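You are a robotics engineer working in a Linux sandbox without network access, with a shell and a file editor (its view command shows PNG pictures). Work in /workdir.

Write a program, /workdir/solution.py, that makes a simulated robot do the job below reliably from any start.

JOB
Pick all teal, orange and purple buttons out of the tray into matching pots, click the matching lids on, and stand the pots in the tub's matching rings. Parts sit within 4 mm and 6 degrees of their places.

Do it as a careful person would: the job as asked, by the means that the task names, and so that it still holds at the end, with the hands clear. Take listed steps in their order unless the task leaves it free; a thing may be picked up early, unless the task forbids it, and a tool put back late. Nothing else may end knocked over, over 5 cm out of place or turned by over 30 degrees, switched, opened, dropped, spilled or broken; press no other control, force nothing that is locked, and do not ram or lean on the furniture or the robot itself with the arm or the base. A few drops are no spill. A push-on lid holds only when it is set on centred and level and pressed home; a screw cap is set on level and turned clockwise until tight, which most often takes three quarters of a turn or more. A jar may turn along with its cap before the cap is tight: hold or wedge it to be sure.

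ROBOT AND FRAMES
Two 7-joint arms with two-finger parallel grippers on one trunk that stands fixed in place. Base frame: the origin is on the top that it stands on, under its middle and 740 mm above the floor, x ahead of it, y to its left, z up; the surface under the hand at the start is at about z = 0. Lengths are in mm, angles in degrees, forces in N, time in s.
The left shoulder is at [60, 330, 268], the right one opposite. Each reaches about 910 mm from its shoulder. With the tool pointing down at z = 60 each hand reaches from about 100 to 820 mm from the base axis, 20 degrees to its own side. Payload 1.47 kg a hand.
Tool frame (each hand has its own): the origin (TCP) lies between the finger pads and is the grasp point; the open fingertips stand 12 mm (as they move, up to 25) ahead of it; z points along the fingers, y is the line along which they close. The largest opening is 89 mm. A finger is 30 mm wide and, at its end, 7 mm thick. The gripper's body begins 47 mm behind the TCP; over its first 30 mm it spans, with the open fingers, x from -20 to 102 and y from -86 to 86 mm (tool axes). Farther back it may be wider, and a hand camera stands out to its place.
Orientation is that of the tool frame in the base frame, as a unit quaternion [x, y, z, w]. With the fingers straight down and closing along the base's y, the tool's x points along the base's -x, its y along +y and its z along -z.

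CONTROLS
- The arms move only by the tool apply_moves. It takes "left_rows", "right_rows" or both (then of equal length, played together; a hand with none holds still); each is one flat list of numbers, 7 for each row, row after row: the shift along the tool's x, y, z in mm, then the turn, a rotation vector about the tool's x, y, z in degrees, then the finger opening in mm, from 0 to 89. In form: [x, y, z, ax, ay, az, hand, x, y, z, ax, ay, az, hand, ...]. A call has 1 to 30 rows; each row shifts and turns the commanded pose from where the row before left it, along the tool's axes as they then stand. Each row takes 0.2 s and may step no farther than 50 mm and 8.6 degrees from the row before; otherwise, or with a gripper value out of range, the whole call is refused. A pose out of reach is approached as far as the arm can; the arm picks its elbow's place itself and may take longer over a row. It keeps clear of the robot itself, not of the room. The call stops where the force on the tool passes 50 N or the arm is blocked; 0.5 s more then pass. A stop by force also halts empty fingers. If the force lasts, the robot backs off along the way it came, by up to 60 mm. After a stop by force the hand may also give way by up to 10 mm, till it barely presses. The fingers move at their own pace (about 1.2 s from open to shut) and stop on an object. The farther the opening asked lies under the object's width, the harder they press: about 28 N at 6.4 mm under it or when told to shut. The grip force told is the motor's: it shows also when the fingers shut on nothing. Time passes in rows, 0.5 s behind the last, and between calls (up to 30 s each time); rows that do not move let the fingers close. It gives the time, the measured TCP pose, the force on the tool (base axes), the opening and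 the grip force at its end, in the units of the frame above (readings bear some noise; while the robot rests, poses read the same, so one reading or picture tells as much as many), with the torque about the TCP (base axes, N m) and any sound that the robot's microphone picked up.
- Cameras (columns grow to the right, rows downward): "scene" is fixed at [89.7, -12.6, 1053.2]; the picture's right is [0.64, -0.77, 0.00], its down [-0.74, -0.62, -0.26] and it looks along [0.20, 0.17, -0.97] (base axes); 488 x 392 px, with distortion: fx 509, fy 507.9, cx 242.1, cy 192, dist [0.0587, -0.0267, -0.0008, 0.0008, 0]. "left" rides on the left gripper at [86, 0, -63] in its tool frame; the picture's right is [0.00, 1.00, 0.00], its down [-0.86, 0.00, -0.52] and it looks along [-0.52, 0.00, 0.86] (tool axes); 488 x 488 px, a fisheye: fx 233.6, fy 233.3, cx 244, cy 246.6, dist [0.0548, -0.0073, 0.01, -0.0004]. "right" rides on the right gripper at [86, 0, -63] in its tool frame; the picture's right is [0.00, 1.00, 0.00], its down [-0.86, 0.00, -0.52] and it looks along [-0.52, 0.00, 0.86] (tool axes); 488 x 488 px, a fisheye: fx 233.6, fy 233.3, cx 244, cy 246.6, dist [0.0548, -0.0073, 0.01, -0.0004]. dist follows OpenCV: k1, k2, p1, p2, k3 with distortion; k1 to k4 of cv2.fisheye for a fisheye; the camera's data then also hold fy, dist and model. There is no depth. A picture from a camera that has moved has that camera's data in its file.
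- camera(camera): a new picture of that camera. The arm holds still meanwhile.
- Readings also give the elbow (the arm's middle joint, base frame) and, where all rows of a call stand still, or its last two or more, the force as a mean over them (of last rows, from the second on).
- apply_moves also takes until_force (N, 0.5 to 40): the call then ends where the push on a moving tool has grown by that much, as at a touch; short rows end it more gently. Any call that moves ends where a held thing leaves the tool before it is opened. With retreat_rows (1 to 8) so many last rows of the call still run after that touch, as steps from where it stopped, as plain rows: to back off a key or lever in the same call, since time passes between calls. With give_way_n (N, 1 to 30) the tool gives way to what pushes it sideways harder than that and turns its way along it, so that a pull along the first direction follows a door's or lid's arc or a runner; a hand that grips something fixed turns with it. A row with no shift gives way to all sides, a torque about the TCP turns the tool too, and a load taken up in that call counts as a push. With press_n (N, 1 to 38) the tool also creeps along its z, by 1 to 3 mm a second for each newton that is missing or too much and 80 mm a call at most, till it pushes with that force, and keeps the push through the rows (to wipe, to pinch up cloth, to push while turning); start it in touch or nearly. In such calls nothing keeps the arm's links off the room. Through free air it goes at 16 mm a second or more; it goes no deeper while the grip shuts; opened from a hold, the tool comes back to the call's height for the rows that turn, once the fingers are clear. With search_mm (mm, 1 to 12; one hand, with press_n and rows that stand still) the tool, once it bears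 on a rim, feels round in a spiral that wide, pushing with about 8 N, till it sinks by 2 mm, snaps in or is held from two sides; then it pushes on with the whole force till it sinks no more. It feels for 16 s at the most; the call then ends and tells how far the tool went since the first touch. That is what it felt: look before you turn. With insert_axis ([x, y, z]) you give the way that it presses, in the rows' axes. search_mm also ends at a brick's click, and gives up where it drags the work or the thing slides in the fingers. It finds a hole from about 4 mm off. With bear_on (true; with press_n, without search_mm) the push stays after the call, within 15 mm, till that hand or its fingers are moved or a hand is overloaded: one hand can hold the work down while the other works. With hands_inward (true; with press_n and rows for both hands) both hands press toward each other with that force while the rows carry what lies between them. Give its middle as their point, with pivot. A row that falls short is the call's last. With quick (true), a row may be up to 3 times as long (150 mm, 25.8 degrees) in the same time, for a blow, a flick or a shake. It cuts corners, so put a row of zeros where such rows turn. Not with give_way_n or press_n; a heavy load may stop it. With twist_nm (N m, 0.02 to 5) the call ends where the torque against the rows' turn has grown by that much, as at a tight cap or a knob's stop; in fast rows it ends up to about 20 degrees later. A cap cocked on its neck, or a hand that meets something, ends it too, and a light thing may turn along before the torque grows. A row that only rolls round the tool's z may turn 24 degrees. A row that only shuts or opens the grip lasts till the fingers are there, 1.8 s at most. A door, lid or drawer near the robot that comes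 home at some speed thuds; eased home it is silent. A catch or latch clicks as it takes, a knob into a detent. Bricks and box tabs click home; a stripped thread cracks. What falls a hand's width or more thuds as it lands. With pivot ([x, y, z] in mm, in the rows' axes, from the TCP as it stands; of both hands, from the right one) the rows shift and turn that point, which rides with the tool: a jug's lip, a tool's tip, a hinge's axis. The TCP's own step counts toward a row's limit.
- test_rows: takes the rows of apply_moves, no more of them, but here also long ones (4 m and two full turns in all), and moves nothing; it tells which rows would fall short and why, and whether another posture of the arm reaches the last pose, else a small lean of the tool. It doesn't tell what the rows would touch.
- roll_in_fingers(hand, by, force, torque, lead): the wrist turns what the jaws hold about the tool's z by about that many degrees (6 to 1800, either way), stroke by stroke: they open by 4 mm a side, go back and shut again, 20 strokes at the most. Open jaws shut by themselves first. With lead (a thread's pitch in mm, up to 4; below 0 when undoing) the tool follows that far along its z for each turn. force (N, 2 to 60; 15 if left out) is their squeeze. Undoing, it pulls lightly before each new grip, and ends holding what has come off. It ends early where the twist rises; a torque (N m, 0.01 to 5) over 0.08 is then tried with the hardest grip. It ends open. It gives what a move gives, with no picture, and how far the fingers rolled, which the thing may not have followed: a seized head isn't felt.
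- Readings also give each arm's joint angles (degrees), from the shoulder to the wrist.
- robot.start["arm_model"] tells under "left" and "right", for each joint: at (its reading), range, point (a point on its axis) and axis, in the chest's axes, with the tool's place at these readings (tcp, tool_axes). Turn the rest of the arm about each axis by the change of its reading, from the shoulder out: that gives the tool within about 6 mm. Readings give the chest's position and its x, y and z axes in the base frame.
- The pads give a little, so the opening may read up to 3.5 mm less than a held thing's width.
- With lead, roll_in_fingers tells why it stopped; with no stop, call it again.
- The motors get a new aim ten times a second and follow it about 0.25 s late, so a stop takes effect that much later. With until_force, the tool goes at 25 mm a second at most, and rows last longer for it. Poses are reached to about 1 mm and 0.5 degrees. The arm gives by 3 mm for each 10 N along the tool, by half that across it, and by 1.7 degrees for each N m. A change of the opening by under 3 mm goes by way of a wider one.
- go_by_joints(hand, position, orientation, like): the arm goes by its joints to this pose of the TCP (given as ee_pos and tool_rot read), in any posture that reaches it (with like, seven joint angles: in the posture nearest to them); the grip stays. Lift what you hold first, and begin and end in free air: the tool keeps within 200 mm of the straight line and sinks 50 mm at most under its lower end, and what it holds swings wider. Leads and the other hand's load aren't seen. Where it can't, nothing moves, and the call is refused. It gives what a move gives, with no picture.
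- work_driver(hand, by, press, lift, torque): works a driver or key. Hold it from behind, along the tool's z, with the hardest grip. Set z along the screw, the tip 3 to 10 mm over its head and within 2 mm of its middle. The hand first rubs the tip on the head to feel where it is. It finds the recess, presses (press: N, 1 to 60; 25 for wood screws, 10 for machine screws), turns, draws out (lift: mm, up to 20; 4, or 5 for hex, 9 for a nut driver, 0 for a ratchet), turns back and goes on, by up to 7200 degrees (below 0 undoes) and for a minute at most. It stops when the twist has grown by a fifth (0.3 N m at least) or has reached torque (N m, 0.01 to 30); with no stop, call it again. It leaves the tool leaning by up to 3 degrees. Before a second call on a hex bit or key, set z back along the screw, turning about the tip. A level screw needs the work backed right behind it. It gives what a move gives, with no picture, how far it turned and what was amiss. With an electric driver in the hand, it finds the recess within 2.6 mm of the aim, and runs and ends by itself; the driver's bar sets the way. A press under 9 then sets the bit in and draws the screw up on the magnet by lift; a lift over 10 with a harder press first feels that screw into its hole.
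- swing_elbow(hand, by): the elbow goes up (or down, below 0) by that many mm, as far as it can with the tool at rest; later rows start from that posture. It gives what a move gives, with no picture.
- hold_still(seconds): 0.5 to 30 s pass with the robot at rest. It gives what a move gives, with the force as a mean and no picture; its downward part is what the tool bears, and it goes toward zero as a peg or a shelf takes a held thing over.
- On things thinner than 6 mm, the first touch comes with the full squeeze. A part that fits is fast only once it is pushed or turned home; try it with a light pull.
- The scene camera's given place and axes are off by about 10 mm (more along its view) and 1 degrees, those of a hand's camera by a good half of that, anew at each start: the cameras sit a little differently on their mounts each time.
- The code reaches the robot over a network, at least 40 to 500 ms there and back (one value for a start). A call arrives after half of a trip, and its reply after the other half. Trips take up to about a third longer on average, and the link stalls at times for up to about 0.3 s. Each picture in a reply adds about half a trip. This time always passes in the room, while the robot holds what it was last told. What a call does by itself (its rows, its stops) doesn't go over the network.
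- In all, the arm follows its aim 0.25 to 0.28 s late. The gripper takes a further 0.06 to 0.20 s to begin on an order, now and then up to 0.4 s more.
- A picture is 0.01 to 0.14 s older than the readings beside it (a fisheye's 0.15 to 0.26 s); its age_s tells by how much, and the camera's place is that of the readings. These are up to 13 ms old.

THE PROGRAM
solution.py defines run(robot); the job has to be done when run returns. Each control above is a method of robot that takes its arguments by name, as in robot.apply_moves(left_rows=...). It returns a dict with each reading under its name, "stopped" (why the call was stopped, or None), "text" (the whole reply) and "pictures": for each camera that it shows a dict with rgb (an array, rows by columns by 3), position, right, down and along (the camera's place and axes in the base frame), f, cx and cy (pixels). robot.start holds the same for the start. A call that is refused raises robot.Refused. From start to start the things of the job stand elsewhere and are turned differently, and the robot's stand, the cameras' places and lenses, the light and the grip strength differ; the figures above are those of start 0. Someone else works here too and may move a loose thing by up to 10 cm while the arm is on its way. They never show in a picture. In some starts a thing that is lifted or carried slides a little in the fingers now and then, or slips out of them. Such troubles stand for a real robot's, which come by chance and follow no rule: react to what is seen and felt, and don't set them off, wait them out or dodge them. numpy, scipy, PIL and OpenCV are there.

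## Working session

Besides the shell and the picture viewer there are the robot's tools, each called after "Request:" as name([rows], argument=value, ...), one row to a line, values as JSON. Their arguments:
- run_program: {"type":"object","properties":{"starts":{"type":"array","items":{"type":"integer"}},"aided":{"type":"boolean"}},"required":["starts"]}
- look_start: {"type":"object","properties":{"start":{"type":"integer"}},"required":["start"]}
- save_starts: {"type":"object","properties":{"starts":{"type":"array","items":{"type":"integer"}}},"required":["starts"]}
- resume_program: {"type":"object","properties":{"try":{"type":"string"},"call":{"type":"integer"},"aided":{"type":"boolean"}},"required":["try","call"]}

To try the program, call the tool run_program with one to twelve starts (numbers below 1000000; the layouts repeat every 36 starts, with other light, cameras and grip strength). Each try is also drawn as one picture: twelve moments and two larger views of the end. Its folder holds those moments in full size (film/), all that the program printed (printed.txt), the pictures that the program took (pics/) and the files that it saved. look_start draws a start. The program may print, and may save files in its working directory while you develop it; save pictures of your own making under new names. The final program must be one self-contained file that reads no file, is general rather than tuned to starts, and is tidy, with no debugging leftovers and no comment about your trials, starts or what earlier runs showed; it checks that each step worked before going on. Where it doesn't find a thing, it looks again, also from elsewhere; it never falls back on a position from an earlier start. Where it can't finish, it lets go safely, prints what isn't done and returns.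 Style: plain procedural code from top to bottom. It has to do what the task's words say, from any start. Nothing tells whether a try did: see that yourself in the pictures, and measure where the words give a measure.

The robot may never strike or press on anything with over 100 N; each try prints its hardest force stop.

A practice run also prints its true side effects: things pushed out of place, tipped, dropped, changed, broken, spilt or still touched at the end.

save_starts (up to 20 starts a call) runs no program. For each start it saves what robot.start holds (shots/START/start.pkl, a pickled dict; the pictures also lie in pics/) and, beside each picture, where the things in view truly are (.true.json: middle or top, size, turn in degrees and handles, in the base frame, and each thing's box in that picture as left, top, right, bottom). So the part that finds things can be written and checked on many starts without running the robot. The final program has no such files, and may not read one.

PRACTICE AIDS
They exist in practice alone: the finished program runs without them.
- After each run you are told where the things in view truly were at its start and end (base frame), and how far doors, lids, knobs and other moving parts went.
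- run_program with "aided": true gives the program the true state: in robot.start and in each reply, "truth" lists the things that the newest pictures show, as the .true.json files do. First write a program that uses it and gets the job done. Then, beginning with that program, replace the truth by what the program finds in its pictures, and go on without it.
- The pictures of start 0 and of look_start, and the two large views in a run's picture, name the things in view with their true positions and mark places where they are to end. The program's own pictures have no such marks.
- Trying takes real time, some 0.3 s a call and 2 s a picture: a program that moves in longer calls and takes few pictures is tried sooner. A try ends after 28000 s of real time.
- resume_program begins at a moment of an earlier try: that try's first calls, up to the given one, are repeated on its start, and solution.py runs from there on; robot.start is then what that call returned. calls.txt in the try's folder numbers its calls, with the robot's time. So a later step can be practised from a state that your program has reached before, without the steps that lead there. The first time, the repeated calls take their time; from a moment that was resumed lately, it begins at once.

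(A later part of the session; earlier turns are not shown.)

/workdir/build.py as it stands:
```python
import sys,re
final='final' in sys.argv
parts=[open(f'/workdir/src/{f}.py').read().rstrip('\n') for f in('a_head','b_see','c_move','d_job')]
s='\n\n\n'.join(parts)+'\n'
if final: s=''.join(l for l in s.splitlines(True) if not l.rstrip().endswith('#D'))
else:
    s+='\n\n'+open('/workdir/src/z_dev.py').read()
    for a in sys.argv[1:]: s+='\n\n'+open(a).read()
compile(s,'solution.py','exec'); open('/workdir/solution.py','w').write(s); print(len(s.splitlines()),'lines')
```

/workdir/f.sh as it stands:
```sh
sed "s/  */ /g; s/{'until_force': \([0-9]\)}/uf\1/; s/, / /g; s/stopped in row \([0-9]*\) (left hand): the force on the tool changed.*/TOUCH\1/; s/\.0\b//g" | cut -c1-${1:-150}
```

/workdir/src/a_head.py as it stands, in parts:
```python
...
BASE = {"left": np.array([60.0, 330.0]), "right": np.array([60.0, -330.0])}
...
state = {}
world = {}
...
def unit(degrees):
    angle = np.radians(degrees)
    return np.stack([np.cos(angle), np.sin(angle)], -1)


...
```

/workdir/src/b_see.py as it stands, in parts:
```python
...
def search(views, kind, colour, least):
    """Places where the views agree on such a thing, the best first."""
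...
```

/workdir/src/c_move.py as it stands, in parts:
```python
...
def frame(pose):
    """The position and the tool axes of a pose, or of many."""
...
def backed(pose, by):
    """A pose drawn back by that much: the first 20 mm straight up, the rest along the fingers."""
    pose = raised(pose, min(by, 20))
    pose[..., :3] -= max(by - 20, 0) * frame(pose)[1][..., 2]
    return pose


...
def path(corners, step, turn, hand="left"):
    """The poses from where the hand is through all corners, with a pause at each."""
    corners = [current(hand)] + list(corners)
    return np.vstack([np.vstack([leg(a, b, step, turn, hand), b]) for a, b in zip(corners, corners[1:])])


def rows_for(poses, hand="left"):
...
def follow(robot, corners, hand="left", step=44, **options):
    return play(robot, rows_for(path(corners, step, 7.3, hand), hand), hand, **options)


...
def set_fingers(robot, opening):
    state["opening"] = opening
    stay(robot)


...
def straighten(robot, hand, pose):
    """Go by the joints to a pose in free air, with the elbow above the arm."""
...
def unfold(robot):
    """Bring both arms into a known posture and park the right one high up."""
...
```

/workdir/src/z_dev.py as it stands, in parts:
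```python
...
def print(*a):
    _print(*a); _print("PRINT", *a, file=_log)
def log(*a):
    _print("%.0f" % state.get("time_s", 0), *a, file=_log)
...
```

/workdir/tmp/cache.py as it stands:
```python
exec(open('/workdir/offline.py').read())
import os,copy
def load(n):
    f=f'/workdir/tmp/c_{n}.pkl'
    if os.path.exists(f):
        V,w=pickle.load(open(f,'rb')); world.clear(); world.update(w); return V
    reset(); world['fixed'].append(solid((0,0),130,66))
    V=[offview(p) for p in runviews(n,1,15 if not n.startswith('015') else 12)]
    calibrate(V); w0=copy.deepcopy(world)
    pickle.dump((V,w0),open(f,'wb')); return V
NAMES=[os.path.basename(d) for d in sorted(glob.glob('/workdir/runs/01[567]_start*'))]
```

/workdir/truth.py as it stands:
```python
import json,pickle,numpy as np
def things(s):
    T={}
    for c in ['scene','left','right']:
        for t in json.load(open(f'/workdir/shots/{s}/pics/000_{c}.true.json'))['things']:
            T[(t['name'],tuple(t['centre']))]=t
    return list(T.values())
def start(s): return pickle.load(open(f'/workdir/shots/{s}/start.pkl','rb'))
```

```bash
cd /workdir && sed -n 52,72p runs/020_start62/log.txt | ./f.sh 190; echo ...; sed -n 90,92p runs/020_start62/log.txt | ./f.sh 190; grep -n "PICK\|SET DOWN\| over " runs/020_start62/log.txt | ./f.sh 150 | head -30
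```

```text
64 thing black button [331. 163.] 0.95 
64 PICK purple pot [289. 311.]
82 . l 8 [290 309.9 109.2 225.5 -0.2] w 68.2 Fz -0.2 [17 -42 -15 172 -13 49 -119] 
82 over [ 289. 311. 38. -135. 0.] twist -130 room 20.5 margin 19
82 locate pic 16 purple pot fit 0.94 share 0.97 shift [0.1 1.3] ERR prior [-0.2 -1.3] best [-0.6 -0.3] found [-0.1 -0. ] z 21 tilt 0
85 . l 6 uf4 [287.5 311.9 65.7 225 -0.2] w 68.2 Fz 0.6 [16 -33 -17 176 -16 37 -119] 
86 . l 2 uf4 [288.7 312.2 68.8 225.6 0.3] w 68.2 Fz 0.5 [17 -33 -17 175 -15 38 -119] 
90 . l 14 uf3 [288.4 312.2 38.5 225 0] w 68.2 Fz -0.1 [17 -23 -18 176 -16 27 -119] 
92 . l 1 [288.5 312.2 38.7 225 0] w 54.2 Fz 0.3 [17 -23 -18 176 -16 27 -119] 
93 . l 3 [288 312.9 77.5 225 -0.2] w 54.2 Fz 0.2 [17 -36 -17 175 -15 40 -120] 
93 SET DOWN pot [424. 290.]
98 . l 14 [423.4 290 92.1 -66.5 0.1] w 54.2 Fz -0.9 [11 -6 -5 148 0 37 -59] 
98 over [424. 290. 38. -66. 0.] twist -60 room 19 margin 91
100 . l 5 uf4 [423.3 289 56.3 -66.3 0.1] w 54.2 Fz -0.3 [11 0 -5 150 0 29 -59] 
103 . l 9 uf3 [425.9 291.6 39 -66.3 0.1] w 54.2 Fz 0.9 [11 3 -5 149 1 26 -61] TOUCH9
104 . l 1 [426.1 291.6 38.9 -66.3 0.1] w 66.1 Fz -0.4 [11 3 -5 149 1 26 -61] 
106 . l 4 [425.6 291.4 100.5 -66.4 0.2] w 66.1 Fz -0.2 [11 -7 -5 148 0 38 -59] 
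106 PICK orange button [154. 322.]
109 . l 10 [309.9 309.4 189.8 -4.5 -0.1] w 32.2 Fz -0.4 [0 -44 4 159 3 64 -2] 
111 . l joints [309.6 309.6 189.9 -4.6 0.2] w 32.2 Fz 0.1 [-24 -49 26 159 21 68 -19] 
112 . l joints [309.5 309.6 189.9 -4.6 0.2] w 32.2 Fz 0.8 [-24 -49 26 159 21 68 -19] 
...
PRINT Looking again: there is no free way for the hand with the orange button
121 SURVEY 2
123 . l joints [309.5 309.6 190 -4.6 0.2] w 32.2 Fz 0.1 [-24 -49 26 159 21 68 -19] 
53:64 PICK purple pot [289. 311.]
55:82 over [ 289. 311. 38. -135. 0.] twist -130 room 20.5 margin 19
62:93 SET DOWN pot [424. 290.]
64:98 over [424. 290. 38. -66. 0.] twist -60 room 19 margin 91
69:106 PICK orange button [154. 322.]
135:178 PICK orange button [219. 328.]
141:194 over [219. 328. 30. -31. -20.] twist -30 room 15.3 margin 29
149:209 over [540. 297. 73. -4. 0.] twist 0 room 19.5 margin 151
156:217 PICK teal button [230. 277.]
162:228 over [230. 278. 30. -77. -20.] twist -60 room 14.3 margin 23
169:241 over [371. 355. 72. -47. 0.] twist -51 room 23.5 margin 100
175:247 PICK teal button [ 97. 134.]
177:251 over [ 97. 135. 28. -59. -10.] twist 20 room 22.4 margin 29
184:265 over [358. 346. 73. 23. 0.] twist 20 room 24.2 margin 93
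190:271 PICK purple button [202. 155.]
192:276 over [192. 155. 26. -1. 0.] twist 52 room 2 margin 7
199:289 over [427. 291. 70. 45. 0.] twist 51 room 22.5 margin 100
205:295 PICK orange button [337. 39.]
207:301 over [337. 39. 30. 4. 0.] twist 50 room 9.6 margin 101
215:316 over [534. 295. 72. 96. 0.] twist 100 room 24 margin 51
222:324 PICK purple button [192. -53.]
224:330 over [192. -53. 26. 29. 0.] twist 100 room 25.1 margin 51
232:345 over [419. 298. 71. -25. 0.] twist -20 room 19.9 margin 131
238:351 PICK purple button [ 237. -119.]
240:357 over [ 237. -119. 26. -99. 0.] twist -30 room 23.3 margin 121
249:373 over [420. 282. 72. -38. 0.] twist -30 room 23.2 margin 121
255:380 PICK teal button [375. -65.]
257:384 over [375. -65. 26. -81. 0.] twist -30 room 29.7 margin 121
264:398 over [364. 332. 71. -29. 0.] twist -30 room 32.1 margin 98
270:404 PICK teal button [478. -47.]
```

```bash
cd /workdir && cat tmp/x1.py; cat tmp/t4.py; cat runs/019_start16/printed.txt | head -70 | cut -c1-200
```

```text
def run(robot):
    import re
    state.update(robot.start, opening=89, heard="")
    world.update(mount={}, things=[], held=None, fixed=[])
    unfold(robot)
    for phi in (0,-50,-100,50):
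        p=np.r_[BASE['left']+260*unit(phi),240,phi,0]
        follow(robot,[p]); straighten(robot,'left',p)
        for op in ((32,10) if phi==0 else (32,)):
          state['opening']=op
          for lean,tws in ((-35,(0,20,-20,40)),(-30,(0,20,-20,40,60)),(-25,(0,20)),(-20,(0,20)),(30,(150,120,-150)),(45,(150,120,-150)),(60,(150,-150))):
            if phi and lean not in(-30,45): continue
            o=''
            for tw in tws:
                cos,sin=unit(lean); z=1.2+25*cos+15*abs(sin)
                rs=np.arange(150,69,-3)
                P=[np.r_[BASE['left']+230*unit(phi),140,phi+tw/2,lean/2],np.r_[BASE['left']+190*unit(phi),z+20,phi+tw,lean]]+[np.r_[BASE['left']+r*unit(phi),z,phi+tw,lean] for r in rs]
                t=robot.test_rows(left_rows=rows_for(np.array(P)).ravel().tolist())['text']
                m=re.search(r'short: row (\d+)[^(]*\(row \d+: ([^;]*)',t)
                o+=' tw%d:%s'%(tw,'all' if not m else '%s%s'%(rs[int(m[1])-4] if int(m[1])>3 else '>150','B' if 'body' in m[2] else '('+m[2][:22]+')'))
            print(phi,op,'lean',lean,o)
        state['opening']=89
exec(open('/workdir/tmp/cache.py').read())
from truth import things as tthings
for f in('c_move','d_job'): exec(compile(open(f'/workdir/src/{f}.py').read(),f,'exec'))
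state.update(left_ee_pos=[300,200,200],left_tool_rot=[0,1,0,0])
for s in range(36):
    reset(); world['fixed'].append(solid((0,0),130,66)); T=tthings(s)
    tb=[t for t in T if t['name']=='order tub'][0]
    world['rings']={c:np.array(tb['centre'][:2])+74*k*unit(tb['yaw']) for c,k in zip(ORDER,(-1,0,1))}
    world['tray']=solid((2000,0),16,0,TRAY_HALF,0)
    for t in T:
        k={'pot':'pot','button':'button','lid':'lid'}.get(t['name'].split()[-1])
        if k: world['things'].append(dict(kind=k,colour=t['name'].split()[0],xy=np.array(t['centre'][:2])))
    o=''; t0=time.time()
    for t in world['things']:
        p=next(feasible(*grasps(t),t['kind'],70,obstacles(t)),None)
        if p is None: o+=' BLOCK %s L%.0f by %s'%(t['kind'],length(t['xy']-BASE['left']),[b['kind'] for b in blockers(t)])
        elif p[4]>=30 and length(t['xy']-BASE['left'])<200 or world['last'][1]<5 or world['last'][3]<9: o+=' [%s L%.0f lean %d tw %.0f room %.1f m %.0f]'%(t['kind'],length(t['xy']-BASE['left']),p[4],twist(p),world['last'][1],world['last'][3])
    print(s,len(world['things']),'%.0fs'%(time.time()-t0),o)
0 32 lean -35  tw0:84B tw20:102B tw-20:102B tw40:123B
0 32 lean -30  tw0:81B tw20:102B tw-20:102B tw40:123B tw60:135B
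0 32 lean -25  tw0:87B tw20:102B
0 32 lean -20  tw0:96B tw20:99B
0 32 lean 30  tw150:123B tw120:135B tw-150:120B
0 32 lean 45  tw150:114B tw120:135B tw-150:114B
0 32 lean 60  tw150:114B tw-150:114B
0 10 lean -35  tw0:84B tw20:102B tw-20:102B tw40:123B
0 10 lean -30  tw0:81B tw20:102B tw-20:102B tw40:123B tw60:135B
0 10 lean -25  tw0:87B tw20:102B
0 10 lean -20  tw0:96B tw20:99B
0 10 lean 30  tw150:123B tw120:135B tw-150:120B
0 10 lean 45  tw150:114B tw120:135B tw-150:114B
0 10 lean 60  tw150:114B tw-150:114B
-50 32 lean -30  tw0:84B tw20:102B tw-20:81B tw40:120B tw60:129B
-50 32 lean 45  tw150:99B tw120:126B tw-150:111B
-100 32 lean -30  tw0:>150B tw20:>150B tw-20:>150B tw40:108B tw60:117B
-100 32 lean 45  tw150:>150B tw120:126B tw-150:>150B
50 32 lean -30  tw0:87B tw20:87B tw-20:102B tw40:108B tw60:126B
50 32 lean 45  tw150:114B tw120:132B tw-150:99B
```

```bash
cd /workdir && sed -n 54,60p runs/020_start52/log.txt | ./f.sh 190; sed -n 270,273p runs/020_start52/log.txt | ./f.sh 190;  sed -n 314,318p runs/020_start52/log.txt | ./f.sh 190; grep " joints " runs/019_start16/log.txt | ./f.sh 150; grep -h " l joints" runs/020_start*/log.txt | ./f.sh 150 | awk '{$1="";print}' | sort | uniq | shuf -n 25 --random-source=/workdir/solution.py
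```

```text
54 thing black button [288. 119.] 0.98 
54 thing black button [333. 164.] 0.95 
54 PICK purple button [149. 318.]
74 . l 13 [307.1 296.3 189.9 -8 -0.4] w 31.6 Fz 0 [-15 -47 20 159 16 67 -15] 
74 . l joints [307 296.3 189.8 -7.6 -0] w 31.6 Fz 0.3 [-22 -50 27 159 22 69 -20] 
75 . l joints [307 296.3 189.7 -7.6 -0] w 31.6 Fz 0.1 [-22 -50 27 159 22 69 -20] 
75 refused [[182 307 91 -18 -35]] left hand would fall short: row 5 6 7 8 (row 5: the arm would meet the robot's body; short by 26 mm and 0 degrees; no clear posture reaches the last pose fr
342 PICK purple button [149. 318.]
345 . l 7 [307.8 297.8 189.4 -7.2 0] w 31.8 Fz 0 [11 -44 -3 160 -2 64 2] 
346 . l joints [307.8 297.6 190.3 -7.3 -0.1] w 31.8 Fz -0.2 [-26 -51 30 158 24 70 -22] 
347 . l joints [307.6 297.8 190.3 -7.2 -0.1] w 31.8 Fz -0.2 [-26 -51 29 158 24 70 -22] 
389 PICK purple button [149. 318.]
395 . l joints [238.8 489.6 200.6 -86 0] w 88.8 Fz -0.8 [-19 -51 -19 159 -16 70 -112] 
398 . l 12 [309.1 298 191 -7.2 0.3] w 31.5 Fz -0.3 [-20 -49 25 159 20 68 -18] 
399 . l joints [307.8 297.6 189.9 -7.3 -0] w 31.5 Fz 0.7 [-23 -50 27 159 22 69 -20] 
400 . l joints [308.1 297.4 190 -7.3 0.1] w 31.5 Fz 0.2 [-26 -51 30 158 24 70 -22] 
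7 . l joints [449.8 281.3 339.5 57.8 -0] w 88.8 Fz 0.1 [5 -16 1 115 0 80 64] 
10 . r joints [403.1 -54.2 339.7 103.8 -0.2] w 88.8 Fz -0.2 [39 -7 0 106 0 80 -64] 
12 . r joints [487.7 -368 400 -5.2 -0] w 88.8 Fz -0.5 [-4 -7 0 97 0 90 0] 
18 . l joints [319.9 329.7 240.3 0 0] w 88.8 Fz -0.6 [18 -45 -14 151 -10 73 10] 
32 . l joints [227.1 131 240.3 -49.9 -0.2] w 88.8 Fz -0.2 [32 -45 13 151 10 73 -10] 
39 . l joints [14.9 73.4 239.9 259.8 0] w 88.8 Fz -0.8 [119 -45 -15 151 -11 73 11] 
46 . l joints [227 528.9 240.4 50.1 0.2] w 88.8 Fz -1.1 [-34 -45 -12 151 -9 73 9] 
 . l joints [236 152 189.8 -45.5 0.2] w 31.6 Fz -1.3 [11 -51 30 159 24 70 -22]
 . l joints [137.5 92.2 189.6 -71.9 0.1] w 32.3 Fz -0.3 [41 -49 27 159 22 69 -20]
 . l joints [260.7 513.9 221 264.1 -0.2] w 88.8 Fz 0.5 [-18 -43 -20 152 -15 70 -124]
 . l joints [278.7 329.8 236.9 269.9 0.2] w 89 Fz 0.4 [1 -54 -1 156 0 77 -89]
 . l joints [260.9 517.2 218.3 264.2 0.4] w 89 Fz 0.3 [-18 -42 -20 152 -14 69 -124]
 . l joints [221.8 -177.6 200.7 -86.1 0.2] w 88.7 Fz -0.5 [71 13 0 105 0 61 -13]
 . l joints [282.6 325.8 238.9 -89.8 0.1] w 88.7 Fz -0.8 [2 -53 0 156 0 77 -88]
 . l joints [307.6 297.8 190.3 -7.2 -0.1] w 31.8 Fz -0.2 [-26 -51 29 158 24 70 -22]
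 . l joints [288.9 374.6 220.6 264.2 -0.3] w 88.2 Fz 0.1 [7 -52 -14 157 -12 74 -94]
 . l joints [231.4 -199.7 240.8 270 0] w 88.2 Fz 0.1 [70 16 2 94 0 69 -17]
 . l joints [278.9 329.3 242.1 269.8 -0.2] w 89.1 Fz -0.9 [1 -54 -1 155 -1 78 -88]
 . l joints [280.6 328.1 239.5 -89.4 -0.2] w 89 Fz 0.5 [1 -54 0 156 0 77 -88]
 . l joints [219.8 -178.9 200.2 -86 0.2] w 88.8 Fz -0.1 [71 13 0 105 0 61 -13]
 . l joints [237.3 489.8 200.2 -85.9 0.1] w 88.9 Fz 0.1 [-19 -51 -19 159 -16 70 -112]
 . l joints [288.8 376.1 220.3 263.9 0.4] w 88.8 Fz 0.1 [7 -52 -15 157 -12 74 -94]
 . l joints [388.5 -161.3 200.2 73.8 -10.1] w 88.9 Fz -0.3 [55 20 -1 97 10 57 122]
 . l joints [283.1 332.9 241.8 269.7 0.2] w 88.7 Fz 0 [0 -53 -1 155 0 77 -90]
 . l joints [280.3 331 241.1 270 -0] w 88.8 Fz 0.1 [1 -54 0 156 0 78 -89]
 . l joints [446.2 123 340 36.6 -0.1] w 89 Fz -1.4 [24 -7 3 107 0 80 64]
 . l joints [238.8 489.6 200.6 -86 0] w 88.8 Fz -0.8 [-19 -51 -19 159 -16 70 -112]
 . l joints [230.2 -198.6 239.3 270 0.2] w 89 Fz -1.1 [71 16 0 94 0 69 -17]
 . l joints [271.9 350.7 198.7 -86 0] w 88.5 Fz -0.6 [14 -58 -17 163 -15 74 -76]
 . l joints [155.4 98.6 189.8 -67.6 -0.1] w 31.8 Fz 0.4 [39 -49 25 159 20 68 -18]
 . l joints [411.7 263.5 221.7 84 -0.3] w 88.9 Fz -0.1 [0 -21 9 139 4 62 90]
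 . l joints [231.3 147.5 190.4 -46.5 -0] w 31.8 Fz 0.7 [13 -50 29 158 24 70 -22]
```

```bash
cd /workdir && cat > tmp/x2.py <<'EOF'
def run(robot):
    import re
    state.update(robot.start, opening=32, heard="")
    world.update(mount={}, things=[], held=None, fixed=[])
    unfold(robot)
    def J(tag): print(tag,[int(a) for a in state['left_joint angles']],state['left_elbow'])
    def probe(phi,Ls=(86,94),tws=(0,-9,9)):
        o=''
        for L in Ls:
          for lean in (-35,-30):
            o+=' | L%d l%d'%(L,lean)
            for tw in tws:
                cos,sin=unit(lean); z=1.2+25*cos+15*abs(sin); ahead=(9+(z-6.2)*sin)/cos
                pose=np.r_[BASE['left']+L*unit(phi)-ahead*unit(phi+tw),z,phi+tw,lean]
                poses=path([backed(pose,70),backed(pose,20),pose],70,20)
                t=robot.test_rows(left_rows=rows_for(poses).ravel().tolist())['text']
                m=re.search(r'short by ([\d.]+)',t)
                o+=' %s'%('ok' if not m else m[1][:-2]+('a' if 'another posture' in t else ''))
        print('   ',o)
    for phi,r,z in ((-7,250,190),(-7,330,190),(-45,250,190),(-7,400,200)):
        p=np.r_[BASE['left']+r*unit(phi),z,phi,0]
        follow(robot,[p]); J('moved %d %d'%(phi,r)); probe(phi)
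        straighten(robot,'left',p); J('straight'); probe(phi)
        state.update(robot.swing_elbow(hand='left',by=60)); J('swing'); print([l for l in state['text'].split('\n') if not l.startswith(('left_','right_','chest','time'))]); probe(phi)
        j=list(state['left_joint angles']); j[0]=-phi; j[2]=j[4]=j[6]=0
        position,axes=frame(p)
        state.update(robot.go_by_joints(hand='left',position=position.tolist(),like=list(map(float,j)),orientation=Rotation.from_matrix(axes).as_quat().tolist())); J('like'); probe(phi)
EOF
python3 build.py tmp/x2.py
```

```text
1343 lines
```

Request:
run_program(starts=[52])

```text
start 52: the program ran to its end; ended at 50 s after 214 calls; force stops 0; side effects: none; picture: runs/021_start52/film.png
truly, at the start (base frame, mm): order tub middle [445.0, 120.0, 12.0], turned -90.0 degrees; teal button pot middle [374.0, 305.0, 21.0], turned -93.0 degrees; teal coat button middle [315.0, 14.0, 11.0], turned 20.0 degrees; teal coat button middle [141.0, 106.0, 7.0], turned 112.0 degrees; teal coat button middle [372.0, -55.0, 7.0], turned -114.0 degrees; teal coat button middle [442.0, 280.0, 7.0], turned 97.0 degrees; orange button pot middle [475.0, 347.0, 21.0], turned -86.0 degrees; orange coat button middle [248.0, -45.0, 7.0], turned 12.0 degrees; orange coat button middle [123.0, 13.0, 7.0], turned -108.0 degrees; orange coat button middle [157.0, 153.0, 7.0], turned -94.0 degrees; orange coat button middle [148.0, 57.0, 7.0], turned -72.0 degrees; purple button pot middle [291.0, 330.0, 21.0], turned -64.0 degrees; purple coat button middle [157.0, 273.0, 7.0], turned -111.0 degrees; purple coat button middle [149.0, 319.0, 7.0], turned -124.0 degrees; purple coat button middle [340.0, 112.0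, 11.0], turned 75.0 degrees; teal snap lid middle [286.0, -157.0, 5.0], turned -62.0 degrees
truly, at the end (base frame, mm): order tub middle [445.0, 120.0, 12.0], turned -90.0 degrees; teal button pot middle [374.0, 305.0, 21.0], turned -93.0 degrees; teal coat button middle [315.0, 14.0, 11.0], turned 20.0 degrees; teal coat button middle [141.0, 106.0, 7.0], turned 112.0 degrees; teal coat button middle [372.0, -55.0, 7.0], turned -114.0 degrees; teal coat button middle [442.0, 280.0, 7.0], turned 97.0 degrees; orange button pot middle [475.0, 347.0, 21.0], turned -86.0 degrees; orange coat button middle [248.0, -45.0, 7.0], turned 12.0 degrees; orange coat button middle [123.0, 13.0, 7.0], turned -108.0 degrees; orange coat button middle [157.0, 153.0, 7.0], turned -94.0 degrees; orange coat button middle [148.0, 57.0, 7.0], turned -72.0 degrees; purple button pot middle [291.0, 330.0, 21.0], turned -64.0 degrees; purple coat button middle [157.0, 273.0, 7.0], turned -111.0 degrees; purple coat button middle [149.0, 319.0, 7.0], turned -124.0 degrees; purple coat button middle [340.0, 112.0, 11.0], turned 75.0 degrees; teal snap lid middle [286.0, -157.0, 5.0], turned -62.0 degrees
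L94 l-35 17 21 22 | L94 l-30 22 26 28
straight [39, -51, -29, 159, -23, 69, 21] [-77.9, 476.4, 487.2]
     | L86 l-35 30 32 34 | L86 l-30 36 38 42 | L94 l-35 15a 19 21 | L94 l-30 20 24 26
swing [13, -44, -6, 159, -4, 64, 4] [-106.3, 377.9, 513.3]
['left hand out of reach, approached as far as the arm can: row 1']
     | L86 l-35 30 32 34 | L86 l-30 36 38 42 | L94 l-35 15a 19 21 | L94 l-30 20 24 26
like [7, -44, 0, 160, 0, 64, 0] [-106.4, 349.8, 514.0]
     | L86 l-35 30 32 34 | L86 l-30 36 38 42 | L94 l-35 15a 19 21 | L94 l-30 20 24 26
moved -7 330 [7, -24, 0, 147, 0, 57, 0] [-13.5, 339.0, 553.2]
     | L86 l-35 30 33 35 | L86 l-30 36 41 42 | L94 l-35 16a 20 21 | L94 l-30 21 25 26
straight [7, -25, 0, 147, 0, 57, 0] [-15.8, 338.8, 557.2]
     | L86 l-35 30 33 35 | L86 l-30 37 41 42 | L94 l-35 16a 20 21 | L94 l-30 21 25 26
swing [7, -25, 0, 147, 0, 57, 0] [-15.8, 338.8, 557.2]
['left hand out of reach, approached as far as the arm can: row 1']
     | L86 l-35 30 32 35 | L86 l-30 36 40 42 | L94 l-35 16a 19 21 | L94 l-30 20 24 26
like [7, -25, 0, 147, 0, 57, 0] [-15.8, 338.8, 557.2]
     | L86 l-35 30 32 35 | L86 l-30 36 40 42 | L94 l-35 16a 19 21 | L94 l-30 20 24 26
moved -45 250 [31, -46, 12, 159, 9, 65, -9] [-94.9, 412.2, 506.3]
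     | L86 l-35 23 18a 27 | L86 l-30 28 23 34 | L94 l-35 9a 5a 14a | L94 l-30 13a 8a 17a
straight [12, -50, 28, 159, 23, 69, -21] [-140.5, 350.2, 491.9]
     | L86 l-35 24 19 29 | L86 l-30 29 24 35 | L94 l-35 10a 6a 15a | L94 l-30 14a 10a 20
swing [23, -47, 19, 159, 15, 66, -14] [-113.8, 387.8, 505.8]
['left hand out of reach, approached as far as the arm can: row 1']
     | L86 l-35 24 19 29 | L86 l-30 29 24 35 | L94 l-35 10a 6a 15a | L94 l-30 14a 10a 19
like [43, -44, 1, 160, 1, 64, -1] [-62.2, 441.5, 513.1]
     | L86 l-35 24 20 29 | L86 l-30 30 25 35 | L94 l-35 11a 8a 15a | L94 l-30 14a 10a 20
moved -7 400 [21, -12, -13, 134, -3, 57, 3] [55.4, 345.3, 564.9]
     | L86 l-35 31 32 35 | L86 l-30 37 40 42 | L94 l-35 16 20 22 | L94 l-30 21 25 27
straight [7, -11, 0, 133, 0, 57, 0] [54.1, 330.3, 563.2]
     | L86 l-35 30 34 35 | L86 l-30 36 41 42 | L94 l-35 16a 20a 21 | L94 l-30 21a 26 27
swing [7, -11, 0, 133, 0, 57, 0] [54.1, 330.3, 563.2]
['left hand out of reach, approached as far as the arm can: row 1']
     | L86 l-35 30 34 35 | L86 l-30 36 40 42 | L94 l-35 16a 20a 21 | L94 l-30 21a 25 26
like [7, -11, 0, 133, 0, 57, 0] [54.1, 330.3, 563.2]
     | L86 l-35 30 34 35 | L86 l-30 36 40 42 | L94 l-35 16a 20a 21 | L94 l-30 21a 25 26
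```

```bash
cd /workdir && cat > tmp/x3.py <<'EOF'
def run(robot):
    import re
    state.update(robot.start, opening=32, heard="")
    world.update(mount={}, things=[], held=None, fixed=[])
    unfold(robot)
    for phi in (-7,-50):
        p=np.r_[BASE['left']+280*unit(phi),200,phi,0]
        follow(robot,[p]); straighten(robot,'left',p)
        for lean,tw in ((-20,0),(-35,0),(-50,0),(-65,0),(-35,10),(-35,30)):
            o=''
            for z in (22,30,36,42,50,65,80,100,130):
                rs=np.arange(171,60,-4)
                P=[np.r_[BASE['left']+250*unit(phi),140,phi+tw/2,lean/2],np.r_[BASE['left']+200*unit(phi),z+10,phi+tw,lean]]+[np.r_[BASE['left']+r*unit(phi),z,phi+tw,lean] for r in rs]
                t=robot.test_rows(left_rows=rows_for(np.array(P)).ravel().tolist())['text']
                m=re.search(r'short: row (\d+)[^(]*\(row \d+: ([^;]*)',t)
                o+=' z%d:%s'%(z,'all' if not m else '%s%s'%(rs[int(m[1])-4] if int(m[1])>3 else '>171','' if 'body' in m[2] else '('+m[2][:12]+')'))
            print(phi,'lean',lean,'tw',tw,o)
EOF
python3 build.py tmp/x3.py; python3 - <<'EOF'
import sys; sys.path.insert(0,'/workdir')
import numpy as np
from truth import things
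for s in range(36):
    T=things(s); o=[]
    for t in T:
        d=np.array(t['centre'][:2])-(60,330); L=np.hypot(*d)
        if L<135 and ('coat' in t['name'] or 'lid' in t['name'] or 'pot' in t['name']): o.append('%s L%.0f phi%.0f'%(t['name'],L,np.degrees(np.arctan2(d[1],d[0]))))
    if o: print(s,o)
EOF
```

```text
1333 lines
0 ['purple coat button L129 phi-27']
1 ['purple button pot L119 phi-63']
4 ['teal coat button L110 phi-31', 'orange coat button L134 phi-58', 'orange coat button L111 phi7']
5 ['teal coat button L125 phi-1']
6 ['teal coat button L109 phi-30']
8 ['teal coat button L121 phi-39', 'purple coat button L109 phi-9']
10 ['teal coat button L126 phi7', 'teal coat button L114 phi-34']
14 ['teal coat button L114 phi2']
15 ['teal button pot L128 phi-58']
16 ['purple coat button L113 phi-30', 'purple coat button L90 phi-7']
21 ['teal coat button L129 phi-58']
22 ['purple coat button L102 phi-29']
23 ['purple button pot L131 phi-54']
24 ['purple button pot L123 phi49', 'purple coat button L115 phi-94']
26 ['orange coat button L93 phi-4']
27 ['teal coat button L114 phi-28']
29 ['teal coat button L115 phi-33']
30 ['purple coat button L116 phi-33']
31 ['orange coat button L95 phi-67', 'orange coat button L122 phi-42']
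34 ['teal coat button L117 phi16']
35 ['orange coat button L117 phi-52', 'orange coat button L128 phi-23']
```

Request:
run_program(starts=[52])

```text
start 52: the program ran to its end; ended at 30 s after 118 calls; force stops 0; side effects: none; picture: runs/022_start52/film.png
truly, at the start (base frame, mm): order tub middle [445.0, 120.0, 12.0], turned -90.0 degrees; teal button pot middle [374.0, 305.0, 21.0], turned -93.0 degrees; teal coat button middle [315.0, 14.0, 11.0], turned 20.0 degrees; teal coat button middle [141.0, 106.0, 7.0], turned 112.0 degrees; teal coat button middle [372.0, -55.0, 7.0], turned -114.0 degrees; teal coat button middle [442.0, 280.0, 7.0], turned 97.0 degrees; orange button pot middle [475.0, 347.0, 21.0], turned -86.0 degrees; orange coat button middle [248.0, -45.0, 7.0], turned 12.0 degrees; orange coat button middle [123.0, 13.0, 7.0], turned -108.0 degrees; orange coat button middle [157.0, 153.0, 7.0], turned -94.0 degrees; orange coat button middle [148.0, 57.0, 7.0], turned -72.0 degrees; purple button pot middle [291.0, 330.0, 21.0], turned -64.0 degrees; purple coat button middle [157.0, 273.0, 7.0], turned -111.0 degrees; purple coat button middle [149.0, 319.0, 7.0], turned -124.0 degrees; purple coat button middle [340.0, 112.0, 11.0], turned 75.0 degrees; teal snap lid middle [286.0, -157.0, 5.0], turned -62.0 degrees
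truly, at the end (base frame, mm): order tub middle [445.0, 120.0, 12.0], turned -90.0 degrees; teal button pot middle [374.0, 305.0, 21.0], turned -93.0 degrees; teal coat button middle [315.0, 14.0, 11.0], turned 20.0 degrees; teal coat button middle [141.0, 106.0, 7.0], turned 112.0 degrees; teal coat button middle [372.0, -55.0, 7.0], turned -114.0 degrees; teal coat button middle [442.0, 280.0, 7.0], turned 97.0 degrees; orange button pot middle [475.0, 347.0, 21.0], turned -86.0 degrees; orange coat button middle [248.0, -45.0, 7.0], turned 12.0 degrees; orange coat button middle [123.0, 13.0, 7.0], turned -108.0 degrees; orange coat button middle [157.0, 153.0, 7.0], turned -94.0 degrees; orange coat button middle [148.0, 57.0, 7.0], turned -72.0 degrees; purple button pot middle [291.0, 330.0, 21.0], turned -64.0 degrees; purple coat button middle [157.0, 273.0, 7.0], turned -111.0 degrees; purple coat button middle [149.0, 319.0, 7.0], turned -124.0 degrees; purple coat button middle [340.0, 112.0, 11.0], turned 75.0 degrees; teal snap lid middle [286.0, -157.0, 5.0], turned -62.0 degrees
-7 lean -20 tw 0  z22:99 z30:99 z36:99 z42:103 z50:107 z65:107 z80:107 z100:107 z130:95
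-7 lean -35 tw 0  z22:95 z30:99 z36:103 z42:107 z50:111 z65:111 z80:111 z100:111 z130:99
-7 lean -50 tw 0  z22:95 z30:103 z36:111 z42:111 z50:111 z65:111 z80:111 z100:107 z130:99
-7 lean -65 tw 0  z22:99 z30:111 z36:111 z42:111 z50:111 z65:111 z80:111 z100:103 z130:99
-7 lean -35 tw 10  z22:95 z30:103 z36:107 z42:111 z50:111 z65:115 z80:111 z100:111 z130:103
-7 lean -35 tw 30  z22:103 z30:107 z36:111 z42:115 z50:119 z65:119 z80:119 z100:119 z130:107
-50 lean -20 tw 0  z22:91 z30:91 z36:95 z42:99 z50:99 z65:107 z80:103 z100:99 z130:87
-50 lean -35 tw 0  z22:87 z30:95 z36:99 z42:103 z50:103 z65:103 z80:103 z100:103 z130:91
-50 lean -50 tw 0  z22:91 z30:99 z36:107 z42:107 z50:107 z65:107 z80:107 z100:99 z130:95
-50 lean -65 tw 0  z22:91 z30:107 z36:107 z42:107 z50:107 z65:107 z80:107 z100:99 z130:95
-50 lean -35 tw 10  z22:91 z30:95 z36:99 z42:107 z50:107 z65:107 z80:107 z100:107 z130:95
-50 lean -35 tw 30  z22:99 z30:103 z36:107 z42:111 z50:111 z65:111 z80:111 z100:111 z130:99
```

```bash
cd /workdir && cat > tmp/x3.py <<'EOF'
def run(robot):
    import re
    state.update(robot.start, opening=89, heard="")
    world.update(mount={}, things=[], held=None, fixed=[])
    unfold(robot)
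    for phi,op in ((-7,89),(-7,70),(-7,50),(-7,19),(-67,89),(-67,32),(15,32),(-94,32)):
        p=np.r_[BASE['left']+280*unit(max(phi,-72)),200,max(phi,-72),0]
        state['opening']=op
        follow(robot,[p]); straighten(robot,'left',p); set_fingers(robot,op)
        for lean,tw in ((-22,0),(-30,0),(-30,10),(-30,-10),(-30,30)):
            o=''
            for z in (30,36,42,50,65,80,100):
                rs=np.arange(150,67,-3)
                P=[np.r_[BASE['left']+250*unit(max(phi,-72)),140,phi+tw,lean/2],np.r_[BASE['left']+170*unit(phi),z+10,phi+tw,lean]]+[np.r_[BASE['left']+r*unit(phi),z,phi+tw,lean] for r in rs]
                t=robot.test_rows(left_rows=rows_for(np.array(P)).ravel().tolist())['text']
                m=re.search(r'short: row (\d+)[^(]*\(row \d+: ([^;]*)',t)
                o+=' %s'%('all' if not m else '%s%s'%(rs[int(m[1])-4] if int(m[1])>3 else '>150','' if 'body' in m[2] else '('+m[2][:12]+')'))
            print(phi,'op',op,'lean',lean,'tw',tw,o)
EOF
python3 build.py tmp/x3.py
```

```text
1334 lines
```

Request:
run_program(starts=[52])

```text
start 52: the program ran to its end; ended at 68 s after 310 calls; force stops 0; side effects: none; picture: runs/023_start52/film.png
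truly, at the start (base frame, mm): order tub middle [445.0, 120.0, 12.0], turned -90.0 degrees; teal button pot middle [374.0, 305.0, 21.0], turned -93.0 degrees; teal coat button middle [315.0, 14.0, 11.0], turned 20.0 degrees; teal coat button middle [141.0, 106.0, 7.0], turned 112.0 degrees; teal coat button middle [372.0, -55.0, 7.0], turned -114.0 degrees; teal coat button middle [442.0, 280.0, 7.0], turned 97.0 degrees; orange button pot middle [475.0, 347.0, 21.0], turned -86.0 degrees; orange coat button middle [248.0, -45.0, 7.0], turned 12.0 degrees; orange coat button middle [123.0, 13.0, 7.0], turned -108.0 degrees; orange coat button middle [157.0, 153.0, 7.0], turned -94.0 degrees; orange coat button middle [148.0, 57.0, 7.0], turned -72.0 degrees; purple button pot middle [291.0, 330.0, 21.0], turned -64.0 degrees; purple coat button middle [157.0, 273.0, 7.0], turned -111.0 degrees; purple coat button middle [149.0, 319.0, 7.0], turned -124.0 degrees; purple coat button middle [340.0, 112.0, 11.0], turned 75.0 degrees; teal snap lid middle [286.0, -157.0, 5.0], turned -62.0 degrees
truly, at the end (base frame, mm): order tub middle [445.0, 120.0, 12.0], turned -90.0 degrees; teal button pot middle [374.0, 305.0, 21.0], turned -93.0 degrees; teal coat button middle [315.0, 14.0, 11.0], turned 20.0 degrees; teal coat button middle [141.0, 106.0, 7.0], turned 112.0 degrees; teal coat button middle [372.0, -55.0, 7.0], turned -114.0 degrees; teal coat button middle [442.0, 280.0, 7.0], turned 97.0 degrees; orange button pot middle [475.0, 347.0, 21.0], turned -86.0 degrees; orange coat button middle [248.0, -45.0, 7.0], turned 12.0 degrees; orange coat button middle [123.0, 13.0, 7.0], turned -108.0 degrees; orange coat button middle [157.0, 153.0, 7.0],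 turned -94.0 degrees; orange coat button middle [148.0, 57.0, 7.0], turned -72.0 degrees; purple button pot middle [291.0, 330.0, 21.0], turned -64.0 degrees; purple coat button middle [157.0, 273.0, 7.0], turned -111.0 degrees; purple coat button middle [149.0, 319.0, 7.0], turned -124.0 degrees; purple coat button middle [340.0, 112.0, 11.0], turned 75.0 degrees; teal snap lid middle [286.0, -157.0, 5.0], turned -62.0 degrees
-7 op 89 lean -22 tw 0  93 93 93 93 96 87 87
-7 op 89 lean -30 tw 0  87 90 90 90 90 87 78
-7 op 89 lean -30 tw 10  96 99 99 99 99 99 90
-7 op 89 lean -30 tw -10  93 96 96 96 96 96 78
-7 op 89 lean -30 tw 30  114 117 117 117 117 117 108
-7 op 70 lean -22 tw 0  90 90 93 93 96 93 93
-7 op 70 lean -30 tw 0  87 90 93 96 96 96 93
-7 op 70 lean -30 tw 10  96 99 102 105 105 105 102
-7 op 70 lean -30 tw -10  93 96 102 102 102 102 102
-7 op 70 lean -30 tw 30  108 111 117 117 117 117 117
-7 op 50 lean -22 tw 0  93 96 102 102 102 102 102
-7 op 50 lean -30 tw 0  96 99 102 102 102 102 102
-7 op 50 lean -30 tw 10  102 105 108 108 108 111 111
-7 op 50 lean -30 tw -10  99 105 108 108 108 108 108
-7 op 50 lean -30 tw 30  111 114 117 120 120 120 117
-7 op 19 lean -22 tw 0  96 99 102 105 105 105 105
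-7 op 19 lean -30 tw 0  96 99 102 108 108 108 108
-7 op 19 lean -30 tw 10  99 102 105 111 111 111 111
-7 op 19 lean -30 tw -10  99 102 105 108 108 111 111
-7 op 19 lean -30 tw 30  102 105 108 111 111 111 111
-67 op 89 lean -22 tw 0  81 84 84 84 84 87 87
-67 op 89 lean -30 tw 0  81 84 84 84 84 84 75
-67 op 89 lean -30 tw 10  93 96 96 96 96 96 81
-67 op 89 lean -30 tw -10  81 84 84 84 84 84 81
-67 op 89 lean -30 tw 30  108 111 111 111 111 111 99
-67 op 32 lean -22 tw 0  87 90 93 96 96 96 96
-67 op 32 lean -30 tw 0  90 93 96 99 99 99 99
-67 op 32 lean -30 tw 10  93 96 99 102 102 102 102
-67 op 32 lean -30 tw -10  87 90 93 96 96 96 96
-67 op 32 lean -30 tw 30  99 102 102 105 105 105 105
15 op 32 lean -22 tw 0  96 99 102 105 105 105 105
15 op 32 lean -30 tw 0  96 99 105 105 105 105 108
15 op 32 lean -30 tw 10  99 102 105 108 108 111 111
15 op 32 lean -30 tw -10  102 105 108 111 111 111 111
15 op 32 lean -30 tw 30  105 108 111 114 114 114 114
-94 op 32 lean -22 tw 0  87 87 90 93 96 93 93
-94 op 32 lean -30 tw 0  84 87 93 96 96 96 96
-94 op 32 lean -30 tw 10  84 87 93 93 96 96 96
-94 op 32 lean -30 tw -10  >150 >150 >150 >150 99 99 99
-94 op 32 lean -30 tw 30  93 93 96 99 99 99 99
```

```bash
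cd /workdir && python3 - <<'EOF'
import pickle,glob,numpy as np
for h in ('left','right'):
    J=np.array([pickle.load(open(f,'rb'))[h+'_joint angles'] for f in sorted(glob.glob('shots/*/start.pkl'))])
    print(h,len(J),J.min(0),J.max(0))
EOF
grep -h "locate pic" runs/020_start*/log.txt | awk '{print $6,$8,$10}' | sort -k1,1 -k2,2n | awk '{c[$1]++; if(c[$1]<=7) print}' | column -c 160; grep -h "PRINT" runs/020_start*/log.txt | sort | uniq -c | sort -rn | cut -c1-150
```

```text
left 36 [ -90.1  -50.6  -66.8  112.9  -34.2   68.8 -162.7] [ 84.6  -7.2  65.9 130.7  21.7  97.1 165.2]
right 36 [-105.6  -42.7  -52.    81.5  -26.5   65.  -150.8] [ 83.4  19.6  37.8 131.5  12.4  92.7 107. ]
     11 PRINT Looking again: there is no free way for the hand with the purple button
      5 PRINT Done.
      2 PRINT Looking again: the orange ring is not where it was
      2 PRINT Looking again: the fingers missed the purple button
      2 PRINT Giving up: the arm was stopped: stopped in row 1 (left hand): the held thing left the tool; the commanded pose is now the measured one
      1 PRINT Not done: one teal button lies loose; not all teal buttons were seen to go into their pot; the teal lid is not on; the orange lid is not
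      1 PRINT Not done: one purple button lies loose; not all purple buttons were seen to go into their pot; the teal lid is not on; the orange lid is
      1 PRINT Not done: one orange button lies loose; one orange button lies loose; not all orange buttons were seen to go into their pot; the teal li
      1 PRINT Looking again: there is no free way for the hand with the orange button
      1 PRINT Looking again: the purple pot is not where it was
      1 PRINT Looking again: the fingers missed the orange button
      1 PRINT Looking again: the fingers met something on their way to the teal button
      1 PRINT Giving up: there is no free way for the hand with the purple buttonbash: column: command not found
```

```bash
cd /workdir && python3 - <<'EOF'
import glob,re,numpy as np
E={}
for f in glob.glob('runs/0[12][08]_start*/log.txt'):
    for l in open(f):
        m=re.search(r'locate pic \d+ \w+ (\w+) fit ([-\d.]+) share ([\d.]+).* ERR prior \[([^\]]*)\].*found \[([^\]]*)\]',l)
        if m: E.setdefault(m[1],[]).append((float(m[2]),float(m[3]),round(np.hypot(*map(float,m[4].split())),1),round(np.hypot(*map(float,m[5].split())),1),f.split('/')[1]))
for k,v in E.items():
    print(k,len(v)); 
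    print('  low fit',[x for x in sorted(v)[:9]])
    print('  low share',[x for x in sorted(v,key=lambda x:x[1])[:9]])
    print('  big err',[x for x in sorted(v,key=lambda x:-x[3])[:7]])
EOF
```

```text
button 239
  low fit [(0.7, 0.44, np.float64(1.4), np.float64(1.9), '018_start37'), (0.72, 0.47, np.float64(1.2), np.float64(2.6), '020_start62'), (0.8, 0.38, np.float64(2.3), np.float64(2.8), '018_start68'), (0.81, 0.38, np.float64(1.0), np.float64(5.7), '018_start46'), (0.81, 0.41, np.float64(0.9), np.float64(1.8), '018_start67'), (0.82, 0.47, np.float64(1.3), np.float64(2.1), '018_start37'), (0.83, 0.38, np.float64(4.3), np.float64(3.1), '018_start46'), (0.85, 0.56, np.float64(1.2), np.float64(0.9), '020_start37'), (0.86, 0.41, np.float64(0.5), np.float64(2.1), '020_start52')]
  low share [(0.8, 0.38, np.float64(2.3), np.float64(2.8), '018_start68'), (0.81, 0.38, np.float64(1.0), np.float64(5.7), '018_start46'), (0.83, 0.38, np.float64(4.3), np.float64(3.1), '018_start46'), (0.9, 0.41, np.float64(0.9), np.float64(1.8), '018_start63'), (0.94, 0.41, np.float64(2.1), np.float64(0.6), '020_start37'), (0.81, 0.41, np.float64(0.9), np.float64(1.8), '018_start67'), (0.86, 0.41, np.float64(1.8), np.float64(1.4), '018_start67'), (0.86, 0.41, np.float64(0.5), np.float64(2.1), '020_start52'), (0.91, 0.41, np.float64(5.7), np.float64(4.3), '018_start46')]
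  big err [(0.81, 0.38, np.float64(1.0), np.float64(5.7), '018_start46'), (0.91, 0.41, np.float64(5.7), np.float64(4.3), '018_start46'), (0.94, 0.44, np.float64(3.7), np.float64(3.8), '018_start42'), (0.91, 0.44, np.float64(0.5), np.float64(3.7), '018_start42'), (0.97, 0.68, np.float64(0.9), np.float64(3.4), '018_start67'), (1.0, 0.76, np.float64(1.4), np.float64(3.1), '020_start63'), (1.0, 0.62, np.float64(0.6), np.float64(3.1), '018_start46')]
pot 504
  low fit [(0.0, 0.0, np.float64(0.9), np.float64(0.9), '018_start63'), (0.0, 0.0, np.float64(0.9), np.float64(0.9), '018_start63'), (0.0, 0.0, np.float64(0.9), np.float64(0.9), '018_start63'), (0.0, 0.0, np.float64(1.0), np.float64(1.0), '018_start63'), (0.0, 0.0, np.float64(1.1), np.float64(1.1), '018_start63'), (0.0, 0.0, np.float64(1.1), np.float64(1.1), '018_start63'), (0.0, 0.0, np.float64(1.1), np.float64(1.1), '018_start63'), (0.0, 0.0, np.float64(1.2), np.float64(1.2), '018_start63'), (0.0, 0.0, np.float64(1.3), np.float64(1.3), '018_start63')]
  low share [(0.0, 0.0, np.float64(1.1), np.float64(1.1), '018_start63'), (0.0, 0.0, np.float64(1.0), np.float64(1.0), '018_start63'), (0.0, 0.0, np.float64(1.1), np.float64(1.1), '018_start63'), (0.0, 0.0, np.float64(1.2), np.float64(1.2), '018_start63'), (0.0, 0.0, np.float64(0.9), np.float64(0.9), '018_start63'), (0.0, 0.0, np.float64(0.9), np.float64(0.9), '018_start63'), (0.0, 0.0, np.float64(1.1), np.float64(1.1), '018_start63'), (0.0, 0.0, np.float64(1.3), np.float64(1.3), '018_start63'), (0.0, 0.0, np.float64(0.9), np.float64(0.9), '018_start63')]
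  big err [(0.53, 0.59, np.float64(0.7), np.float64(17.6), '018_start43'), (0.6, 0.58, np.float64(0.9), np.float64(17.2), '018_start43'), (0.58, 0.61, np.float64(1.1), np.float64(13.5), '018_start43'), (0.6, 0.59, np.float64(1.6), np.float64(13.4), '018_start43'), (0.33, 0.31, np.float64(0.9), np.float64(10.9), '018_start43'), (0.74, 0.64, np.float64(1.6), np.float64(2.4), '018_start46'), (0.97, 1.0, np.float64(1.5), np.float64(2.3), '020_start52')]
lid 25
  low fit [(0.83, 0.38, np.float64(6.5), np.float64(16.7), '018_start46'), (0.9, 0.65, np.float64(1.6), np.float64(0.9), '018_start68'), (0.92, 0.91, np.float64(0.5), np.float64(1.5), '018_start60'), (0.93, 0.63, np.float64(1.4), np.float64(0.5), '018_start68'), (0.95, 1.0, np.float64(0.4), np.float64(0.5), '018_start42'), (0.95, 1.0, np.float64(0.7), np.float64(0.8), '018_start46'), (0.96, 0.24, np.float64(2.1), np.float64(2.6), '018_start46'), (0.97, 0.96, np.float64(0.1), np.float64(0.9), '020_start46'), (1.0, 0.31, np.float64(0.5), np.float64(4.1), '018_start67')]
  low share [(0.96, 0.24, np.float64(2.1), np.float64(2.6), '018_start46'), (1.0, 0.31, np.float64(0.5), np.float64(4.1), '018_start67'), (0.83, 0.38, np.float64(6.5), np.float64(16.7), '018_start46'), (1.0, 0.4, np.float64(0.2), np.float64(2.3), '018_start68'), (1.0, 0.41, np.float64(3.2), np.float64(1.5), '018_start46'), (1.0, 0.43, np.float64(0.6), np.float64(0.3), '018_start67'), (1.0, 0.5, np.float64(0.2), np.float64(0.9), '018_start42'), (1.0, 0.59, np.float64(0.2), np.float64(0.6), '018_start43'), (1.0, 0.62, np.float64(1.6), np.float64(6.8), '018_start46')]
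  big err [(0.83, 0.38, np.float64(6.5), np.float64(16.7), '018_start46'), (1.0, 0.62, np.float64(1.6), np.float64(6.8), '018_start46'), (1.0, 0.62, np.float64(6.8), np.float64(6.4), '018_start46'), (1.0, 0.31, np.float64(0.5), np.float64(4.1), '018_start67'), (0.96, 0.24, np.float64(2.1), np.float64(2.6), '018_start46'), (1.0, 0.4, np.float64(0.2), np.float64(2.3), '018_start68'), (1.0, 0.62, np.float64(1.1), np.float64(1.9), '018_start60')]
closed 33
  low fit [(0.83, 1.0, np.float64(1.2), np.float64(0.4), '020_start37'), (0.88, 0.9, np.float64(0.7), np.float64(1.3), '018_start60'), (0.95, 1.0, np.float64(1.5), np.float64(1.1), '018_start60'), (0.96, 1.0, np.float64(0.4), np.float64(0.6), '020_start43'), (0.97, 1.0, np.float64(0.9), np.float64(1.2), '020_start37'), (0.98, 1.0, np.float64(1.6), np.float64(2.1), '020_start63'), (0.99, 1.0, np.float64(0.3), np.float64(1.3), '020_start43'), (0.99, 1.0, np.float64(0.8), np.float64(0.8), '020_start37'), (1.0, 0.82, np.float64(0.3), np.float64(1.3), '020_start63')]
  low share [(1.0, 0.82, np.float64(0.3), np.float64(1.3), '020_start63'), (0.88, 0.9, np.float64(0.7), np.float64(1.3), '018_start60'), (1.0, 1.0, np.float64(0.4), np.float64(0.3), '020_start43'), (0.99, 1.0, np.float64(0.3), np.float64(1.3), '020_start43'), (0.96, 1.0, np.float64(0.4), np.float64(0.6), '020_start43'), (0.97, 1.0, np.float64(0.9), np.float64(1.2), '020_start37'), (1.0, 1.0, np.float64(0.4), np.float64(0.7), '020_start37'), (0.83, 1.0, np.float64(1.2), np.float64(0.4), '020_start37'), (0.99, 1.0, np.float64(0.8), np.float64(0.8), '020_start37')]
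  big err [(0.98, 1.0, np.float64(1.6), np.float64(2.1), '020_start63'), (1.0, 1.0, np.float64(1.2), np.float64(2.0), '018_start42'), (1.0, 1.0, np.float64(0.8), np.float64(1.9), '018_start68'), (1.0, 1.0, np.float64(0.7), np.float64(1.8), '020_start50'), (1.0, 1.0, np.float64(2.1), np.float64(1.8), '020_start63'), (1.0, 1.0, np.float64(1.6), np.float64(1.7), '018_start42'), (1.0, 1.0, np.float64(2.8), np.float64(1.7), '018_start68')]
ring 50
  low fit [(0.1, 0.0, np.float64(5.1), np.float64(5.1), '018_start67'), (0.14, 0.0, np.float64(5.1), np.float64(5.1), '018_start67'), (0.19, 0.28, np.float64(5.1), np.float64(1.0), '018_start67'), (0.19, 0.28, np.float64(5.1), np.float64(1.2), '018_start67'), (0.19, 0.28, np.float64(5.1), np.float64(1.3), '018_start67'), (0.21, 0.27, np.float64(5.1), np.float64(1.2), '018_start67'), (0.21, 0.27, np.float64(5.7), np.float64(0.9), '018_start43'), (0.21, 0.29, np.float64(5.1), np.float64(1.1), '018_start67'), (0.21, 0.3, np.float64(5.1), np.float64(1.4), '018_start67')]
  low share [(0.1, 0.0, np.float64(5.1), np.float64(5.1), '018_start67'), (0.14, 0.0, np.float64(5.1), np.float64(5.1), '018_start67'), (0.21, 0.27, np.float64(5.1), np.float64(1.2), '018_start67'), (0.21, 0.27, np.float64(5.7), np.float64(0.9), '018_start43'), (0.19, 0.28, np.float64(5.1), np.float64(1.2), '018_start67'), (0.19, 0.28, np.float64(5.1), np.float64(1.0), '018_start67'), (0.19, 0.28, np.float64(5.1), np.float64(1.3), '018_start67'), (0.26, 0.28, np.float64(5.2), np.float64(0.4), '018_start43'), (0.21, 0.29, np.float64(5.1), np.float64(1.1), '018_start67')]
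  big err [(0.1, 0.0, np.float64(5.1), np.float64(5.1), '018_start67'), (0.14, 0.0, np.float64(5.1), np.float64(5.1), '018_start67'), (0.44, 0.36, np.float64(1.0), np.float64(1.9), '020_start46'), (1.0, 0.42, np.float64(0.6), np.float64(1.8), '018_start60'), (1.0, 0.46, np.float64(0.6), np.float64(1.6), '018_start60'), (1.0, 0.39, np.float64(0.6), np.float64(1.5), '018_start60'), (0.21, 0.3, np.float64(5.1), np.float64(1.4), '018_start67')]
```

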